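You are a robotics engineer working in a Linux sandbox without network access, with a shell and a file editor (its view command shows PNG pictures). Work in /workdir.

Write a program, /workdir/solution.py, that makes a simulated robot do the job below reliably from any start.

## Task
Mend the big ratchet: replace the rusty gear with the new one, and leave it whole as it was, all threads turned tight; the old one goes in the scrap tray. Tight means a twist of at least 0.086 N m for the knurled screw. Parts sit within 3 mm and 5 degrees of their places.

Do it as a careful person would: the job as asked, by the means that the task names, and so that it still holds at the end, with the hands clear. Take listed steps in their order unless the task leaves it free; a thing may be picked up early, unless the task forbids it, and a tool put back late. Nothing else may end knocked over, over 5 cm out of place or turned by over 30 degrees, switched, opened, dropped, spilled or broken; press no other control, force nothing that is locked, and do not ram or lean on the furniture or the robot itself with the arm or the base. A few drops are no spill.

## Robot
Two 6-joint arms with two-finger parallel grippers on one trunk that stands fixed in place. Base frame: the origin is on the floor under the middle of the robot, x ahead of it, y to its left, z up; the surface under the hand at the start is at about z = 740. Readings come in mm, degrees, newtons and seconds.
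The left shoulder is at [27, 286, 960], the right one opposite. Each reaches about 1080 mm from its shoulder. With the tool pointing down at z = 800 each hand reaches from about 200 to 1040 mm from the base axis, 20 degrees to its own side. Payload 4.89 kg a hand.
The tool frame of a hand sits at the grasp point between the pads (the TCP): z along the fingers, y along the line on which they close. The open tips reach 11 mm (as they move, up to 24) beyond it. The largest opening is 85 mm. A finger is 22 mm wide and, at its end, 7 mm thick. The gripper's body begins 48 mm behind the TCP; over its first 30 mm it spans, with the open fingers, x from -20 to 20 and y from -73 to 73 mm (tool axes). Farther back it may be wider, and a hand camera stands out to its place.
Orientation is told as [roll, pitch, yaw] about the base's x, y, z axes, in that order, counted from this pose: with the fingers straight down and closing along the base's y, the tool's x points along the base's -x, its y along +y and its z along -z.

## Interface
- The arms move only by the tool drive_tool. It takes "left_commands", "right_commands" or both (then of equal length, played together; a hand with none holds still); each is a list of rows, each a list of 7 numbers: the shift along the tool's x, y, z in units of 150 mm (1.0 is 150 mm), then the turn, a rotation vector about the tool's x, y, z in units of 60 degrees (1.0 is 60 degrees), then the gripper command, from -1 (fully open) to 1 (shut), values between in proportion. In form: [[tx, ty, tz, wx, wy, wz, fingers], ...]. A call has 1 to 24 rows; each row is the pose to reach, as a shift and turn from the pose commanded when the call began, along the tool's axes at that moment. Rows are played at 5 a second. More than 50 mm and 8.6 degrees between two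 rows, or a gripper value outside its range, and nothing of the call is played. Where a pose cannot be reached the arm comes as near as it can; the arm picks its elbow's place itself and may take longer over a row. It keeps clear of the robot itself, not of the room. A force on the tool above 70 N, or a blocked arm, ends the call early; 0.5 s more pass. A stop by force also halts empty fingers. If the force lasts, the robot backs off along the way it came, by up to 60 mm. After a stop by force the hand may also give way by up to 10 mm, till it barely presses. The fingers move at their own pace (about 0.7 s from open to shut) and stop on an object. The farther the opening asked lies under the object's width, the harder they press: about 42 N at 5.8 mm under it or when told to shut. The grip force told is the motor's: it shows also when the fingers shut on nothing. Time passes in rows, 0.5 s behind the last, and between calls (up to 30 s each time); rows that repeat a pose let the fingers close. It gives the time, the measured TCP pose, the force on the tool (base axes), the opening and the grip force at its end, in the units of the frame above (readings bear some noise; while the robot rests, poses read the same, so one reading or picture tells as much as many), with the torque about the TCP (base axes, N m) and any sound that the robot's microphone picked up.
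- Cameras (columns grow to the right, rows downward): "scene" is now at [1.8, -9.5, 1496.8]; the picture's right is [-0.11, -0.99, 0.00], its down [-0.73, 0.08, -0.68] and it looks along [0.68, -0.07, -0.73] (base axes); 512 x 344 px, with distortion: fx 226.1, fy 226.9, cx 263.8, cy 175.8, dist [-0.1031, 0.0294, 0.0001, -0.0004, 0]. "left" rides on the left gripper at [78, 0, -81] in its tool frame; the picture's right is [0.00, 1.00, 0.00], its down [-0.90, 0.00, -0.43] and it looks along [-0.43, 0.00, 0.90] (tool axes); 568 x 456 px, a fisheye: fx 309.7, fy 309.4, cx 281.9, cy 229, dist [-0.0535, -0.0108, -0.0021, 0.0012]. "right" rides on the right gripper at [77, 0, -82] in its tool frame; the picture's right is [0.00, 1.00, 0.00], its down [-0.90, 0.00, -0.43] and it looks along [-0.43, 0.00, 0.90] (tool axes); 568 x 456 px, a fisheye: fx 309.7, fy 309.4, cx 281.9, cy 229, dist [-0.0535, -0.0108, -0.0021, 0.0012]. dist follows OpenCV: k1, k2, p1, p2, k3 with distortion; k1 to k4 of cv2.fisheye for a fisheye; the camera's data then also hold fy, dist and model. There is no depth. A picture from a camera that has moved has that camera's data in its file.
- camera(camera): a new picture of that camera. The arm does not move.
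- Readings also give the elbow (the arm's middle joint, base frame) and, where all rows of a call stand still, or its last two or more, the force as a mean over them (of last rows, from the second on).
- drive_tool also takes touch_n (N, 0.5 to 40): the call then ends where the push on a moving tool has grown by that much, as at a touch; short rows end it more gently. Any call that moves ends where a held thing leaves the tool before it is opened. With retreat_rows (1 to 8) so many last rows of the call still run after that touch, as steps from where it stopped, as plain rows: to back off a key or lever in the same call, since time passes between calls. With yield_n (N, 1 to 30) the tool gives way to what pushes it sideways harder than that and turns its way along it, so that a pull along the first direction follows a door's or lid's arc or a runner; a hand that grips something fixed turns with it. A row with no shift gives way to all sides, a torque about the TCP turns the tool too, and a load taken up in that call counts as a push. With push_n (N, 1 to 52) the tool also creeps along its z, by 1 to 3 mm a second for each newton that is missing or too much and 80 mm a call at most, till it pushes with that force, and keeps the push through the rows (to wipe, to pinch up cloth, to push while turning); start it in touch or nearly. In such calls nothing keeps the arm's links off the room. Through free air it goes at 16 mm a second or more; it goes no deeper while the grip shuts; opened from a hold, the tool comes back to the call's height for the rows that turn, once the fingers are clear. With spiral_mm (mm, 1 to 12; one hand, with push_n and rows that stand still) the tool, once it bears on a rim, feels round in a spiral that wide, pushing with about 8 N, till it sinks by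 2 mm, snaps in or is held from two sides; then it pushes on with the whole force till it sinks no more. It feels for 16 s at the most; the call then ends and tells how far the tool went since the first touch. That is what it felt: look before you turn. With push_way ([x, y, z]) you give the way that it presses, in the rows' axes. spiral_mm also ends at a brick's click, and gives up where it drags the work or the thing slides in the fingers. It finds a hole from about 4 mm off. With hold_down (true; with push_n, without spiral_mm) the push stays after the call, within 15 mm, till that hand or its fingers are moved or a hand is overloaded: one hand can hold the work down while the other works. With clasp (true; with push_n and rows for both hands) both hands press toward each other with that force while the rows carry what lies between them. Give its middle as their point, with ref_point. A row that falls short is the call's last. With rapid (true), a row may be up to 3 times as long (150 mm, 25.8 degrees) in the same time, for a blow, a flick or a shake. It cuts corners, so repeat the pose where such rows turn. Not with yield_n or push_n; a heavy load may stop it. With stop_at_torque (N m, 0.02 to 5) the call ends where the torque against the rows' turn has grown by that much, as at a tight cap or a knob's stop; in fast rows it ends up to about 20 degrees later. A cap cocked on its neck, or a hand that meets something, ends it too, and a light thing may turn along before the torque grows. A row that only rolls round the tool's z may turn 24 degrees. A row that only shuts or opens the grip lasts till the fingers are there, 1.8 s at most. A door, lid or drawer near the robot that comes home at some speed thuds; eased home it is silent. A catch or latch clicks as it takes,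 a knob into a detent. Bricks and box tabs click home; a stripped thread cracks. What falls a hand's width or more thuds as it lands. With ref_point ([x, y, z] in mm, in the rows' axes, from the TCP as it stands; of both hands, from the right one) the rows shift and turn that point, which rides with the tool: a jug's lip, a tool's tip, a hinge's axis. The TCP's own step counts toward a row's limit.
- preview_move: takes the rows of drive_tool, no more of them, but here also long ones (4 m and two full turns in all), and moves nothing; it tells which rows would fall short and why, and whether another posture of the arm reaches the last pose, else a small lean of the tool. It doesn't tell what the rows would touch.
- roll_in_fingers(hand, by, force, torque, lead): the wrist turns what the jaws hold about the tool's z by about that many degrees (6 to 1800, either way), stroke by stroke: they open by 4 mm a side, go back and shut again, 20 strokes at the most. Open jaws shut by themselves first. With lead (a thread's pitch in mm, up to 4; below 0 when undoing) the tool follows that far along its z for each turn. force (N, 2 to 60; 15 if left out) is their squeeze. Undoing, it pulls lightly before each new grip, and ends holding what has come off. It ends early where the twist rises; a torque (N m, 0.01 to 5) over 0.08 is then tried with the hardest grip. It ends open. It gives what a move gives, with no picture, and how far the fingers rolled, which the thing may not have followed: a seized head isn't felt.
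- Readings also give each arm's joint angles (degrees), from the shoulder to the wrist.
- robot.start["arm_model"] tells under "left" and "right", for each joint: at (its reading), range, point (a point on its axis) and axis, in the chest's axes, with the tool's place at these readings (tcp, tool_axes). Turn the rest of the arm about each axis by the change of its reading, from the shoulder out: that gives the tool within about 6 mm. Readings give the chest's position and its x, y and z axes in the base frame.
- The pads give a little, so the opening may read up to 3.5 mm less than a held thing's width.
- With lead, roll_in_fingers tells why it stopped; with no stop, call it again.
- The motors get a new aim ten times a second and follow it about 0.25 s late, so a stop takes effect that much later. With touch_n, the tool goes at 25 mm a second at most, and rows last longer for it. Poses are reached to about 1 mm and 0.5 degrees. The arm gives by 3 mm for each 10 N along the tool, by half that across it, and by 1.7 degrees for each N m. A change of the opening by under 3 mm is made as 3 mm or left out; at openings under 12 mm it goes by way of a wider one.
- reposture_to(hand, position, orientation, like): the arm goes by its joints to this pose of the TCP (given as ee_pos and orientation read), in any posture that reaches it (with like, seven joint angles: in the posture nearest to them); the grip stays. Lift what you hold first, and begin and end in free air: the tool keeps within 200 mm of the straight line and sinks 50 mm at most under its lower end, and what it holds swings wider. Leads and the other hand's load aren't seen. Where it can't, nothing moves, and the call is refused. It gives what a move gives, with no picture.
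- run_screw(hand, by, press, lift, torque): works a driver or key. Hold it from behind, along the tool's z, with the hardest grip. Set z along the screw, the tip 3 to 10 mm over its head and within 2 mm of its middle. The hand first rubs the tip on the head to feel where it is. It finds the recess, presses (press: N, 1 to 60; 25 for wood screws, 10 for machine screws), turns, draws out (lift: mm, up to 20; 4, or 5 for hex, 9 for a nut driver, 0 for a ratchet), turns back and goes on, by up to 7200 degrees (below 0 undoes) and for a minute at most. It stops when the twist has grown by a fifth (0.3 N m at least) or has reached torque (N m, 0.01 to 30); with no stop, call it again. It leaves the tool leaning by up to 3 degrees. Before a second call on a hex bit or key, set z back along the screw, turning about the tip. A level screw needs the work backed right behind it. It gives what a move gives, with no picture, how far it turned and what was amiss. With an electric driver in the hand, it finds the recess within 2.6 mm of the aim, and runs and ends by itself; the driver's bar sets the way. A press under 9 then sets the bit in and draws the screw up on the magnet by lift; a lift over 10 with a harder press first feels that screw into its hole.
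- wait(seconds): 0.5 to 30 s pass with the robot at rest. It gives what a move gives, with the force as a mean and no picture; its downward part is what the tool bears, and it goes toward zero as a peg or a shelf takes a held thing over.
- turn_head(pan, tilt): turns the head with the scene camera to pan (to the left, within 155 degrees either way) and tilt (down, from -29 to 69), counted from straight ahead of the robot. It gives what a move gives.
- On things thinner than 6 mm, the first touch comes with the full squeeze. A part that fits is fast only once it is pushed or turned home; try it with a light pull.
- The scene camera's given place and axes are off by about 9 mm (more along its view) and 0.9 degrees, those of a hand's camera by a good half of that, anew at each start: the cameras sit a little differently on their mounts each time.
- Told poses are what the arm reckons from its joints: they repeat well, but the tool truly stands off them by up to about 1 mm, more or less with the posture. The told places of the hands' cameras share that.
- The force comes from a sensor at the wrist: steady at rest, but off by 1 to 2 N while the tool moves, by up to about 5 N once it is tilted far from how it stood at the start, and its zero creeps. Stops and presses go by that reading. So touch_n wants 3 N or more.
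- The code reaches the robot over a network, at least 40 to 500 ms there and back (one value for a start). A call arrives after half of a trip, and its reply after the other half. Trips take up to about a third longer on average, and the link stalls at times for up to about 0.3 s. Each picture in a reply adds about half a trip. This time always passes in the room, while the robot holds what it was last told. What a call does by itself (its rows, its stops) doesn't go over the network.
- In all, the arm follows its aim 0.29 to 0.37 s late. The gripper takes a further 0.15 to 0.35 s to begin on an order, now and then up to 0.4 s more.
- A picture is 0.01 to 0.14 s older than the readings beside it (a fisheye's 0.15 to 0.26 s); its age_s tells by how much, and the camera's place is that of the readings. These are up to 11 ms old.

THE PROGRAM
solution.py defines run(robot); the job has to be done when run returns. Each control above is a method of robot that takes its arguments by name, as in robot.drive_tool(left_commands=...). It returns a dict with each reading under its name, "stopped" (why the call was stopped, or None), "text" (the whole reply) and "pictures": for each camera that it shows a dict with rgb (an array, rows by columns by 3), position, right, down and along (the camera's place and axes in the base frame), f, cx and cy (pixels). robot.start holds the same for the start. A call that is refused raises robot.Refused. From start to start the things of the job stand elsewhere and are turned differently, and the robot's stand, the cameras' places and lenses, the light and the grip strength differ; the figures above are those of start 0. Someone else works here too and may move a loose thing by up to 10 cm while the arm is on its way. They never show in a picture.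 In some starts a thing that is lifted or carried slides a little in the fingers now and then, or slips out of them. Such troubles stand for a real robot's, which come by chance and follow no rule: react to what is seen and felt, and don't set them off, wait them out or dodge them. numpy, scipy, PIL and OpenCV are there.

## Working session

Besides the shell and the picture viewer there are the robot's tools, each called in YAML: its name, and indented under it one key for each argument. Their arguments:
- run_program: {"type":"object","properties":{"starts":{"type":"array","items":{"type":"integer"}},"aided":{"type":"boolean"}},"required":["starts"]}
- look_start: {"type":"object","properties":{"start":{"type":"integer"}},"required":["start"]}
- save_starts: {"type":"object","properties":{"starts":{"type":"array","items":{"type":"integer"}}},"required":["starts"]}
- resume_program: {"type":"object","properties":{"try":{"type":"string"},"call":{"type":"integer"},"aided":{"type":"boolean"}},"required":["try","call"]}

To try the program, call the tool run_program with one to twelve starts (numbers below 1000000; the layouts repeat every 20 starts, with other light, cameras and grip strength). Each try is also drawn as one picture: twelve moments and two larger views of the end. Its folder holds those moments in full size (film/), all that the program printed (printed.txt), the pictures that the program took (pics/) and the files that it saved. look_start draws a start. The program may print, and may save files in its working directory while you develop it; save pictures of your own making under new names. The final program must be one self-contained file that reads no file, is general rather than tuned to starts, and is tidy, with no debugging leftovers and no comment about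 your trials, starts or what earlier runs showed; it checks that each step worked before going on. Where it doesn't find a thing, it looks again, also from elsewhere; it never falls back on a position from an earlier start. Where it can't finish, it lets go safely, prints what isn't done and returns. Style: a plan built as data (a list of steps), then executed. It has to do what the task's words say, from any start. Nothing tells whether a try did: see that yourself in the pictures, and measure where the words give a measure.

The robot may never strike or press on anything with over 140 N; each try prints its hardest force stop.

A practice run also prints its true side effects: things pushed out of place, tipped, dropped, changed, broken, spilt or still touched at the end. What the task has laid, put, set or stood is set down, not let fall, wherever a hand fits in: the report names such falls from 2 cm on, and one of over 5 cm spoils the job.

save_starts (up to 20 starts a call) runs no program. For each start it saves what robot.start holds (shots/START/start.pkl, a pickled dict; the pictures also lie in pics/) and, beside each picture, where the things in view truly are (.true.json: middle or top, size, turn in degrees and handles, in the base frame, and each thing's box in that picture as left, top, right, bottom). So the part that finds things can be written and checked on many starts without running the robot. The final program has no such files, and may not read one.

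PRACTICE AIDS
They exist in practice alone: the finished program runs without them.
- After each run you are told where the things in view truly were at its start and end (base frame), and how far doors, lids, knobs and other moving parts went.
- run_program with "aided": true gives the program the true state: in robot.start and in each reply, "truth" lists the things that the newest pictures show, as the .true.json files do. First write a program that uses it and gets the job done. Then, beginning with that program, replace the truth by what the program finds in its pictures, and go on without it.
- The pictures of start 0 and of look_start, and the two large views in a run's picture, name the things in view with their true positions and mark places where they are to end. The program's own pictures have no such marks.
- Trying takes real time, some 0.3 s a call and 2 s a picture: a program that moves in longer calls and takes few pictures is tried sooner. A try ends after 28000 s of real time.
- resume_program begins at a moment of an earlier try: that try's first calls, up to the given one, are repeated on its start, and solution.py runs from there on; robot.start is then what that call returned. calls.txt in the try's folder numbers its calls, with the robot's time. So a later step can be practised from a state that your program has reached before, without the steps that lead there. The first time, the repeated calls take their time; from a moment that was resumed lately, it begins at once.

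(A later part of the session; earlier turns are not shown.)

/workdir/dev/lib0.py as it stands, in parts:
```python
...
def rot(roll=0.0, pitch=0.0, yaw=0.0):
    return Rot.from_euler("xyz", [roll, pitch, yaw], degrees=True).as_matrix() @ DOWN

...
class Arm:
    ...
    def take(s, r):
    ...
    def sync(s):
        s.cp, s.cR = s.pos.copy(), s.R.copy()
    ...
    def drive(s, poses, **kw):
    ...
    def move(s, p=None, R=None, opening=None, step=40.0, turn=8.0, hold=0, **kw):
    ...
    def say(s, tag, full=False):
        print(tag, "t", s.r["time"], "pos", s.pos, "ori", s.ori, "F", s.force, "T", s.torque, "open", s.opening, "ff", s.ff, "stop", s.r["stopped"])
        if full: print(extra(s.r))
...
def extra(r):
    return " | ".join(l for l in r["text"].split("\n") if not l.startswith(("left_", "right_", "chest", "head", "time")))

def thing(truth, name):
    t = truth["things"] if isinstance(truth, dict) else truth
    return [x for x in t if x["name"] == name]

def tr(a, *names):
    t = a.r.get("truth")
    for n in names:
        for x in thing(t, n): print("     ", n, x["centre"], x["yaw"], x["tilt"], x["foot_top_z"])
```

```bash
cd /workdir/runs; cd $(ls -d * | tail -1); grep -v '565.0' printed.txt | cut -c1-400  | head -32; tail -1 calls.txt
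```

```text
turned t 493.0 pos [679.8 -93.3 840. ] ori [0.1, -0.1, 140.7] F [-0.1  0.5 -0.3] T [-0.08 -0.01 -0.01] open 16.7 ff 37.5 stop None
      knurled screw [680.0, -93.0, 814.0] 76.0 0 [801.0, 826.0]
off t 494.1 pos [682.1 -92.  836.1] ori [0.1, -0.1, 140.6] F [ 0.1  0.1 -0.6] T [-0.01  0.01 -0.02] open 16.7 ff 36.9 stop None
      knurled screw [682.0, -92.0, 810.0] 76.0 0 [797.0, 822.0]
spiral t 499.4 pos [680.7 -93.5 828.2] ori [0.6, -0.1, 140.7] F [-0.1 -0.3  0.6] T [0. 0. 0.] open 16.7 ff 36.6 stop stopped in row 3 (right hand): it sank and bears again, or is held from two sides; the commanded pose is now the measured one
right joints allow a turn about the tool's z of: [290.0, -50.0] | the right tool went since the first touch: [-1.2, -1.3, -5.0] | stopped in row 3 (right hand): it sank and bears again, or is held from two sides; the commanded pose is now the measured one
      knurled screw [680.0, -93.0, 802.0] 77.0 0 [789.0, 814.0]
      ratchet cover [680.0, -77.0, 797.0] -90.0 0 [790.0, 804.0]
still t 500.8 pos [680.7 -93.5 828.2] ori [0.6, -0.1, 140.7] F [-0.4 -0.3  0.1] T [-0.01 -0.02  0.01] open 16.7 ff 36.4 stop None
turned t 504.4 pos [680.5 -92.3 827.2] ori [-0.2, 0.0, -141.2] F [-1.9  1.8  2.1] T [-0.06 -0.02 -0.01] open 16.7 ff 36.6 stop None
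right joints allow a turn about the tool's z of: [10.0, -330.0]
      knurled screw [680.0, -93.0, 801.0] 155.0 0 [789.0, 814.0]
pull t 505.7 pos [680.5 -92.3 827.2] ori [-0.1, 0.1, -141.2] F [ 0.2  3.6 -0.1] T [-0.1  -0.09 -0.01] open 16.7 ff 36.3 stop None
open t 508.9 pos [680.5 -92.3 827.2] ori [-0.2, 0.1, -141.1] F [ 0.   0.1 -0.3] T [-0.01 -0.02 -0.03] open 25.7 ff 0.1 stop None
grip t 514.0 pos [681.5 -94.4 825.6] ori [0.0, -0.1, 141.2] F [ 0.   0.1 -0.1] T [ 0.02  0.01 -0.01] open 16.7 ff 36.9 stop None
turned t 517.5 pos [681.3 -91.8 824.7] ori [-0.1, 0.3, -140.9] F [ 1.7  8.  -0.1] T [ 0.15 -0.07  0.  ] open 16.7 ff 36.2 stop None
right joints allow a turn about the tool's z of: [10.0, -330.0]
      knurled screw [680.0, -93.0, 800.0] -127.0 0 [788.0, 813.0]
open t 519.7 pos [681.3 -91.7 824.7] ori [-0.1, 0.3, -141.2] F [-0.3  0.1 -0.2] T [-0.01 -0.03 -0.02] open 25.7 ff 0.1 stop None
grip t 524.6 pos [681.4 -94.1 823.5] ori [-0.1, 0.3, 141.3] F [ 0.9  1.6 -0.3] T [-0.03 -0.02 -0.03] open 16.7 ff 36.5 stop None
turned t 527.8 pos [681.4 -91.8 822.4] ori [-0.2, 0.3, -141.1] F [ 2.   8.  -0.6] T [ 0.14 -0.1   0.  ] open 16.7 ff 36.9 stop None
right joints allow a turn about the tool's z of: [10.0, -330.0]
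      knurled screw [680.0, -93.0, 800.0] -49.0 0 [787.0, 812.0]
open t 529.9 pos [681.4 -91.7 822.5] ori [-0.1, 0.3, -141.3] F [-0.3  0.6 -0.5] T [-0.1  -0.04  0.  ] open 25.1 ff 0.1 stop None
grip t 534.8 pos [681.4 -94.3 820.7] ori [-0.2, 0.1, 141.2] F [1.2 1.7 0.3] T [-0.04 -0.02  0.  ] open 16.7 ff 37.1 stop None
turned t 538.4 pos [681.5 -91.8 820.1] ori [-0.1, 0.2, -141.1] F [ 2.5  8.4 -0.3] T [ 0.15 -0.01  0.  ] open 16.7 ff 36.8 stop None
right joints allow a turn about the tool's z of: [10.0, -330.0]
      knurled screw [680.0, -93.0, 799.0] 28.0 0 [786.0, 811.0]
open t 540.5 pos [681.5 -91.8 820.1] ori [-0.1, 0.2, -141.3] F [ 0.1  0.1 -0.3] T [-0.01  0.   -0.01] open 25.1 ff 0.0 stop None
grip t 545.6 pos [681.4 -94.6 819.1] ori [0.0, 0.3, 141.2] F [ 1.2  2.  -0.5] T [-0.04 -0.03  0.  ] open 16.4 ff 36.9 stop None
turned t 549.6 pos [681.2 -91.9 818.4] ori [0.0, 0.2, -141.0] F [2.3 8.  1.1] T [-0.02  0.01  0.04] open 16.4 ff 37.2 stop None
right joints allow a turn about the tool's z of: [10.0, -330.0]
239 566.0 s wait
```

```bash
cd /workdir/dev; cat > e8.py <<'EOF'
def run(robot):
    a = Arm(robot, "right"); Z = np.array([0, 0, 1.])
    S = np.array([680, -93, 0.])
    a.move(opening=25, hold=2); a.move(S + 821.5 * Z)
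    def spin(y0, y1, z, **kw):
        n = int(np.ceil(abs(y1 - y0) / 23.5))
        a.drive([(S + z * Z, rot(0, 0, y0 + (y1 - y0) * i / n), a.g) for i in range(1, n + 1)], **kw)
    spin(-107.6, 141, 821.5); a.move(opening=0, hold=2); a.say("grip")
    spin(141, -120, 821); a.say("turned"); tr(a, "knurled screw")
    a.move(opening=25, hold=2); spin(-120, 100, 821); a.move(opening=0, hold=2); a.say("grip")
    y = 100
    for k in range(32):
        y -= 5 if k < 24 else 15
        a.drive([(S + 821 * Z, rot(0, 0, y), 1.0)] * 2)
        t = [x for x in thing(a.r["truth"], "knurled screw") if x["centre"][0] > 600][0]
        print(y, a.ori[2], a.torque[2], a.force, t["yaw"], t["foot_top_z"], extra(a.r)[60:])
EOF
cat lib0.py e8.py > ../solution.py
```

```text
(no output)
```

resume_program:
  try: "009_start4"
  call: 239
  aided: true

```text
start 4: the program ran to its end; ended at 621 s after 40 calls; force stops 0; side effects: ra screw0 is still touched; picture: runs/010_start4/film.png
truly, at the start (base frame, mm): new gear middle [579.0, -31.0, 771.0], turned 129.0 degrees; ratchet cover middle [680.0, -77.0, 797.0], turned -90.0 degrees; knurled screw middle [680.0, -93.0, 796.0], turned -90.0 degrees; knurled screw middle [680.0, -130.0, 796.0], turned -90.0 degrees; rusty gear middle [680.0, -40.0, 794.0], turned -90.0 degrees; scrap top [698.0, 128.0, 744.0], turned -92.0 degrees; scrap tray middle [698.0, 128.0, 756.0], turned -92.0 degrees; screw block middle [565.0, -290.0, 750.0], turned -90.0 degrees; leaflet middle [921.0, -196.0, 873.0], turned -90.0 degrees; gear block middle [555.0, -170.0, 746.0], turned -90.0 degrees
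truly, at the end (base frame, mm): new gear middle [680.0, -40.0, 795.0], turned 90.0 degrees; ratchet cover middle [680.0, -77.0, 797.0], turned -91.0 degrees; knurled screw middle [680.0, -93.0, 796.0], turned -94.0 degrees; knurled screw middle [565.0, -268.0, 761.0], turned -90.0 degrees; rusty gear middle [698.0, 128.0, 775.0], turned -90.0 degrees; scrap top [698.0, 128.0, 744.0], turned -92.0 degrees; gear block middle [555.0, -170.0, 746.0], turned -90.0 degrees; scrap tray middle [698.0, 128.0, 756.0], turned -92.0 degrees; screw block middle [565.0, -290.0, 750.0], turned -90.0 degrees; leaflet middle [921.0, -196.0, 873.0], turned -90.0 degrees
grip t 573.7 pos [680.  -93.  821.6] ori [0.1, -0.2, 140.9] F [-0.7 -0.6 -0.2] T [-0.04 -0.01 -0.02] open 16.7 ff 36.8 stop None
turned t 576.8 pos [680.  -92.7 820.7] ori [0.0, 0.0, -120.3] F [ 0.1 -0.1 -0.3] T [-0.03 -0.05  0.  ] open 16.7 ff 36.4 stop None
      knurled screw [680.0, -93.0, 797.0] -40.0 0 [784.0, 809.0]
      knurled screw [565.0, -268.0, 761.0] -90.0 0 [749.0, 774.0]
grip t 583.2 pos [680.  -92.4 820.7] ori [0.2, -0.1, 99.9] F [-0.7  0.  -0.1] T [-0.01 -0.04 -0.01] open 16.7 ff 37.2 stop None
95 95.0 0.01 [ 0.1  0.2 -0.2] -45.0 [784.0, 809.0] .0]
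90 89.9 0.0 [ 0.  -0.1 -0.3] -50.0 [784.0, 809.0] 0.0]
85 85.1 -0.02 [ 0.1  0.2 -0.5] -55.0 [784.0, 809.0] 0.0]
80 79.8 -0.01 [ 0.3 -0.5 -0.2] -60.0 [784.0, 809.0] 0.0]
75 74.9 0.02 [ 0.1 -0.1 -0.2] -65.0 [784.0, 809.0] 0.0]
70 70.2 0.03 [ 0.1  0.3 -0.3] -70.0 [784.0, 809.0] 0.0]
65 65.1 0.01 [ 0.6 -0.3 -0.2] -75.0 [784.0, 809.0] 0.0]
60 60.0 0.06 [ 0.  -0.2  0.4] -78.0 [784.0, 809.0] 0.0]
55 55.2 0.09 [-0.5 -0.4  0.4] -81.0 [784.0, 809.0] 0.0]
50 50.1 0.1 [ 0.4 -0.1 -0.3] -84.0 [784.0, 809.0] 0.0]
45 45.0 0.12 [ 0.  -0.4  0.4] -87.0 [784.0, 809.0] 0.0]
40 40.3 0.09 [0.2 0.1 0. ] -89.0 [784.0, 809.0] 0.0]
35 34.9 0.12 [-0.6 -0.8 -0.3] -89.0 [784.0, 809.0] 0.0]
30 30.1 0.06 [-0.1  0.1  0. ] -89.0 [784.0, 809.0] 0.0]
25 25.0 0.06 [ 0.   0.3 -0.3] -90.0 [784.0, 809.0] 0.0]
20 20.2 0.16 [ 0.8  0.9 -0.6] -90.0 [784.0, 809.0] 0.0]
15 15.0 0.11 [ 0.1 -0.5 -0.5] -90.0 [784.0, 809.0] 0.0]
10 10.2 0.13 [ 0.2  0.4 -0.5] -91.0 [784.0, 809.0] 0.0]
5 5.1 0.1 [0.2 0.8 0.2] -91.0 [784.0, 809.0] 0.0]
0 0.2 0.09 [ 0.3  0.2 -0.3] -91.0 [784.0, 809.0] 0.0]
-5 -4.7 0.14 [-0.6 -0.3  0.6] -91.0 [784.0, 809.0] 0.0]
-10 -9.9 0.14 [ 0.2 -0.4 -0.1] -92.0 [784.0, 809.0] 0.0]
-15 -14.8 0.11 [ 0.7  0.6 -0.2] -92.0 [784.0, 809.0] 0.0]
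-20 -20.1 0.06 [-0.1  0.1  0. ] -92.0 [784.0, 809.0] 0.0]
-35 -34.8 0.13 [ 0.5  0.6 -0.2] -92.0 [784.0, 809.0] 0.0]
-50 -49.8 0.17 [-0.1  0.2  0.2] -93.0 [784.0, 809.0] 0.0]
-65 -65.0 0.08 [-0.6  0.3 -0.5] -93.0 [784.0, 809.0] .0]
-80 -79.8 0.13 [ 0.8  0.1 -0.4] -93.0 [784.0, 809.0] .0]
-95 -94.9 0.07 [ 1.2  0.6 -0.5] -93.0 [784.0, 809.0] .0]
-110 -110.0 0.06 [ 0.3  0.5 -0.1] -94.0 [784.0, 809.0] .0]
-125 -124.8 0.16 [ 0.8 -0.3  0. ] -94.0 [784.0, 809.0] .0]
-140 -140.1 0.09 [-0.9  0.7  0. ] -94.0 [784.0, 809.0] .0]
```

```bash
cd /workdir/runs; cd $(ls -d * | tail -1); head -8 printed.txt | cut -c1-200; tail -35 calls.txt | head -4
```

```text
grip t 573.7 pos [680.  -93.  821.6] ori [0.1, -0.2, 140.9] F [-0.7 -0.6 -0.2] T [-0.04 -0.01 -0.02] open 16.7 ff 36.8 stop None
turned t 576.8 pos [680.  -92.7 820.7] ori [0.0, 0.0, -120.3] F [ 0.1 -0.1 -0.3] T [-0.03 -0.05  0.  ] open 16.7 ff 36.4 stop None
      knurled screw [680.0, -93.0, 797.0] -40.0 0 [784.0, 809.0]
      knurled screw [565.0, -268.0, 761.0] -90.0 0 [749.0, 774.0]
grip t 583.2 pos [680.  -92.4 820.7] ori [0.2, -0.1, 99.9] F [-0.7  0.  -0.1] T [-0.01 -0.04 -0.01] open 16.7 ff 37.2 stop None
95 95.0 0.01 [ 0.1  0.2 -0.2] -45.0 [784.0, 809.0] .0]
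90 89.9 0.0 [ 0.  -0.1 -0.3] -50.0 [784.0, 809.0] 0.0]
85 85.1 -0.02 [ 0.1  0.2 -0.5] -55.0 [784.0, 809.0] 0.0]
245 578.5 s drive_tool
246 581.3 s drive_tool
247 583.2 s drive_tool
248 584.4 s drive_tool
```

```bash
cd /workdir/dev; cat > e9.py <<'EOF'
def run(robot):
    a = Arm(robot, "right"); Z = np.array([0, 0, 1.])
    S = np.array([680, -93, 0.])
    def sy():
        t = [x for x in thing(a.r["truth"], "knurled screw") if x["centre"][0] > 600][0]
        return t["yaw"]
    def spin(y1, z=821, step=23.5, hold=0, **kw):
        y0 = a.ori[2]
        n = int(np.ceil(abs(y1 - y0) / step))
        a.drive([(S + z * Z, rot(0, 0, y0 + (y1 - y0) * min(i, n) / n), a.g) for i in range(1, n + 1 + hold)], **kw)
    def rep(tag): print(tag, "t", a.r["time"], "tool", a.ori[2], "screw", sy(), "Tz", a.torque[2], "F", a.force, "ff", a.ff, extra(a.r)[58:150])
    for step, tq in ((23.5, 0.08), (23.5, 0.12), (23.5, 0.2), (23.5, 0.3), (6, 0.08), (6, 0.12), (6, 0.16), (6, 0.25), (23.5, 1.0)):
        spin(-30, step=step, stop_at_torque=tq); rep("tight %s %s" % (step, tq))
        s = sy()
        spin(a.ori[2] + (-40 - s), step=10); rep("   back")
        a.move(opening=25, hold=2); spin(100); a.move(opening=0, hold=2)
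    for tq in (0.1, 0.2):
        a.move(opening=25, hold=2)
        r = robot.roll_in_fingers(hand="right", by=200, lead=1.0, force=30, torque=tq); a.take(r); a.sync(); rep("roll %s" % tq); print(extra(r), a.pos)
        a.move(S + 821 * Z); spin(0); a.move(opening=0, hold=2); spin(-40 - sy(), step=10); rep("   back"); a.move(opening=25, hold=2); spin(100)
EOF
cat lib0.py e9.py > ../solution.py
```

```text
(no output)
```

resume_program:
  try: "010_start4"
  call: 247
  aided: true

```text
start 4: the program ran to its end; ended at 716 s after 61 calls; force stops 0; side effects: none; picture: runs/011_start4/film.png
truly, at the start (base frame, mm): new gear middle [579.0, -31.0, 771.0], turned 129.0 degrees; ratchet cover middle [680.0, -77.0, 797.0], turned -90.0 degrees; knurled screw middle [680.0, -93.0, 796.0], turned -90.0 degrees; knurled screw middle [680.0, -130.0, 796.0], turned -90.0 degrees; rusty gear middle [680.0, -40.0, 794.0], turned -90.0 degrees; scrap top [698.0, 128.0, 744.0], turned -92.0 degrees; scrap tray middle [698.0, 128.0, 756.0], turned -92.0 degrees; screw block middle [565.0, -290.0, 750.0], turned -90.0 degrees; leaflet middle [921.0, -196.0, 873.0], turned -90.0 degrees; gear block middle [555.0, -170.0, 746.0], turned -90.0 degrees
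truly, at the end (base frame, mm): new gear middle [680.0, -40.0, 795.0], turned 90.0 degrees; ratchet cover middle [680.0, -77.0, 797.0], turned -91.0 degrees; knurled screw middle [680.0, -93.0, 797.0], turned -43.0 degrees; knurled screw middle [565.0, -268.0, 761.0], turned -90.0 degrees; rusty gear middle [698.0, 128.0, 775.0], turned -90.0 degrees; scrap top [698.0, 128.0, 744.0], turned -92.0 degrees; gear block middle [555.0, -170.0, 746.0], turned -90.0 degrees; scrap tray middle [698.0, 128.0, 756.0], turned -92.0 degrees; screw block middle [565.0, -290.0, 750.0], turned -90.0 degrees; leaflet middle [921.0, -196.0, 873.0], turned -90.0 degrees
the amount asked; the commanded p
   back t 586.1 tool 95.4 screw -40.0 Tz -0.02 F [-4.3 -3.   0.5] ff 37.0 90.0]
tight 23.5 0.12 t 592.8 tool 54.4 screw -81.0 Tz -0.11 F [-1.  -0.4  0.8] ff 37.2 130.0] | stopped in row 4 (right hand): the torque grew by the amount asked; the commanded p
   back t 594.5 tool 96.0 screw -40.0 Tz -0.02 F [ 0.3  3.1 -0.2] ff 36.3 90.0]
tight 23.5 0.2 t 600.5 tool 39.7 screw -74.0 Tz -0.02 F [-0.2  0.7  0.8] ff 36.4 150.0] | stopped in row 5 (right hand): the torque grew by the amount asked; the commanded p
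   back t 602.1 tool 75.8 screw -38.0 Tz -0.01 F [-0.1  0.3 -0.2] ff 37.0 110.0]
tight 23.5 0.3 t 609.5 tool -27.5 screw -92.0 Tz 0.13 F [ 0.  -0.1  0.2] ff 36.6 220.0]
   back t 611.4 tool 26.5 screw -44.0 Tz 0.0 F [ 0.   0.1 -0.4] ff 36.7 160.0]
tight 6 0.08 t 618.7 tool 68.9 screw -77.0 Tz -0.1 F [ 0.4  0.4 -0.2] ff 36.8 120.0] | stopped in row 8 (right hand): the torque grew by the amount asked; the commanded p
   back t 620.2 tool 106.3 screw -40.0 Tz -0.03 F [ 0.  -0.2  0. ] ff 36.9 80.0]
tight 6 0.12 t 627.1 tool 58.8 screw -78.0 Tz -0.1 F [-0.3  0.1  0.4] ff 36.5 130.0] | stopped in row 8 (right hand): the torque grew by the amount asked; the commanded p
   back t 628.7 tool 97.0 screw -40.0 Tz -0.01 F [-0.2  0.   0. ] ff 36.9 90.0]
tight 6 0.16 t 635.5 tool 53.0 screw -82.0 Tz -0.14 F [ 0.6 -0.2 -0.1] ff 37.4 130.0] | stopped in row 9 (right hand): the torque grew by the amount asked; the commanded p
   back t 637.2 tool 95.4 screw -39.0 Tz -0.02 F [-0.1  0.3 -0.3] ff 36.2 90.0]
tight 6 0.25 t 648.2 tool -29.3 screw -90.0 Tz 0.19 F [-0.8 -0.3 -0.3] ff 36.6 220.0]
   back t 650.0 tool 21.0 screw -48.0 Tz -0.01 F [0.  0.3 0.1] ff 36.7 170.0]
tight 23.5 1.0 t 657.2 tool -29.5 screw -91.0 Tz 0.2 F [ 0.1 -0.2  0. ] ff 36.3 220.0]
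   back t 659.2 tool 21.7 screw -49.0 Tz -0.01 F [ 0.3  0.2 -0.2] ff 36.6 170.0]
roll 0.1 t 679.6 tool 97.8 screw -82.0 Tz -0.01 F [ 0.  -0.2 -0.5] ff 0.2 the wrist rose to the torque asked for
fingers rolled: 29.0 | strokes: 2 | stopped: the twist at the wrist rose to the torque asked for [679.9 -92.9 821. ]
   back t 686.0 tool 41.9 screw -40.0 Tz -0.03 F [-0.1  0.4 -0.3] ff 36.6 150.0]
roll 0.2 t 706.7 tool 64.5 screw -88.0 Tz -0.01 F [-0.3 -0.1 -0.2] ff 0.0 the wrist rose to the torque asked for
fingers rolled: 52.0 | strokes: 2 | stopped: the twist at the wrist rose to the torque asked for [679.6 -93.5 821.4]
   back t 712.5 tool 48.1 screw -43.0 Tz -0.03 F [ 0.2 -0.4 -0.3] ff 36.5 140.0]
```

```bash
cd /workdir/runs; cd $(ls -d * | tail -1); head -8 printed.txt | cut -c1-200
```

```text
tight 23.5 0.08 t 584.6 tool 58.8 screw -76.0 Tz -0.07 F [-1.4  0.3  0.1] ff 36.7 130.0] | stopped in row 4 (right hand): the torque grew by the amount asked; the commanded p
   back t 586.1 tool 95.4 screw -40.0 Tz -0.02 F [-4.3 -3.   0.5] ff 37.0 90.0]
tight 23.5 0.12 t 592.8 tool 54.4 screw -81.0 Tz -0.11 F [-1.  -0.4  0.8] ff 37.2 130.0] | stopped in row 4 (right hand): the torque grew by the amount asked; the commanded p
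   back t 594.5 tool 96.0 screw -40.0 Tz -0.02 F [ 0.3  3.1 -0.2] ff 36.3 90.0]
tight 23.5 0.2 t 600.5 tool 39.7 screw -74.0 Tz -0.02 F [-0.2  0.7  0.8] ff 36.4 150.0] | stopped in row 5 (right hand): the torque grew by the amount asked; the commanded p
   back t 602.1 tool 75.8 screw -38.0 Tz -0.01 F [-0.1  0.3 -0.2] ff 37.0 110.0]
tight 23.5 0.3 t 609.5 tool -27.5 screw -92.0 Tz 0.13 F [ 0.  -0.1  0.2] ff 36.6 220.0]
   back t 611.4 tool 26.5 screw -44.0 Tz 0.0 F [ 0.   0.1 -0.4] ff 36.7 160.0]
```

```bash
cd /workdir/dev; cat > e10.py <<'EOF'
def run(robot):
    Z = np.array([0, 0, 1.])
    a = Arm(robot, "right"); b = Arm(robot, "left")
    known = {}
    def upd(r, tag):
        for t in r["truth"]["things"] if isinstance(r["truth"], dict) else r["truth"]:
            if "centre" not in t or t["name"] == "knurled screw": continue
            o = known.get(t["name"])
            if o and (np.linalg.norm(np.subtract(o["centre"], t["centre"])) > 3): print("MOVED", tag, r["time"], t["name"], o["centre"], t["centre"], t["yaw"], t["tilt"])
            known[t["name"]] = t
    def snap(arm, name):
        r = robot.camera(camera=arm.side); upd(r, name)
        pickle.dump(dict(pic=r["pictures"][arm.side], pos=arm.pos, ori=arm.ori, opening=arm.opening, truth=r["truth"], known=dict(known)), open(name + ".pkl", "wb"))
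    def at(n): return np.array(known[n]["centre"], float) * [1, 1, 0]
    upd(robot.start, "start")
    b.move([560, 400, 1000], rot(0, 12, 0)); snap(b, "lsurvey")
    a.move([600, -60, 1000], rot(0, 12, 0)); snap(a, "survey")
    B = at("screw block")
    a.move(B + 900 * Z, rot(), hold=1); snap(a, "cal0")
    a.move(B + 850 * Z, rot(0, 0, -90), hold=1); snap(a, "cal1")
    a.drive([(B + 850 * Z, rot(0, 0, -90 + 22.5 * min(i, 8)), -1) for i in range(1, 10)]); snap(a, "cal2")
    a.move(B + 810 * Z, rot(), hold=1); snap(a, "cal3")
    a.move(B + [50, 0, 840], rot(0, 25, 0), hold=1); snap(a, "cal4")
    G = at("rusty gear")
    a.move(B + 900 * Z, rot())
    a.move(G + [35, -50, 870], rot(0, 15, 0), hold=1); snap(a, "rat0")
    a.move(G + [0, -50, 860], rot(), hold=1); snap(a, "rat1")
    for k in range(3):
        N = at("new gear")
        a.move(N + [20, 0, 880], rot(0, 15, 0), hold=1); snap(a, "new%d" % k)
        if np.linalg.norm(at("new gear") - N) < 3: break
    yaw = (known["new gear"]["yaw"] + 45) % 90 - 45; top = known["new gear"]["foot_top_z"][1]
    a.move(N + (top + 45) * Z, rot(0, 0, yaw), opening=45, hold=1); snap(a, "newnear")
    if np.linalg.norm(at("new gear") - N) > 3: return
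    a.move(N + (top + 5) * Z, step=15); a.move(opening=0, hold=4); a.say("grip")
    def rel(tag):
        t = thing(a.r["truth"], "new gear")
        print(tag, a.r["time"], [((np.array(x["centre"]) - a.pos).round(), x["tilt"]) for x in t], a.opening, a.ff, a.force, extra(a.r)[60:])
    rel("grip")
    for i, p in enumerate([N + 850 * Z, N + 905 * Z, G + [-100, -60, 905], G + [-200, -100, 905], N + 905 * Z, N + 850 * Z]):
        a.move(p, step=25); rel(i)
    a.snap("held")
    if a.opening > 5:
        a.move(N + (top + 15) * Z); a.move(N + (top - 3) * Z, step=2, touch_n=5); rel("down")
    a.move(opening=45, hold=2); a.move(N + 900 * Z)
EOF
cat lib0.py e10.py > ../solution.py
```

```text
(no output)
```

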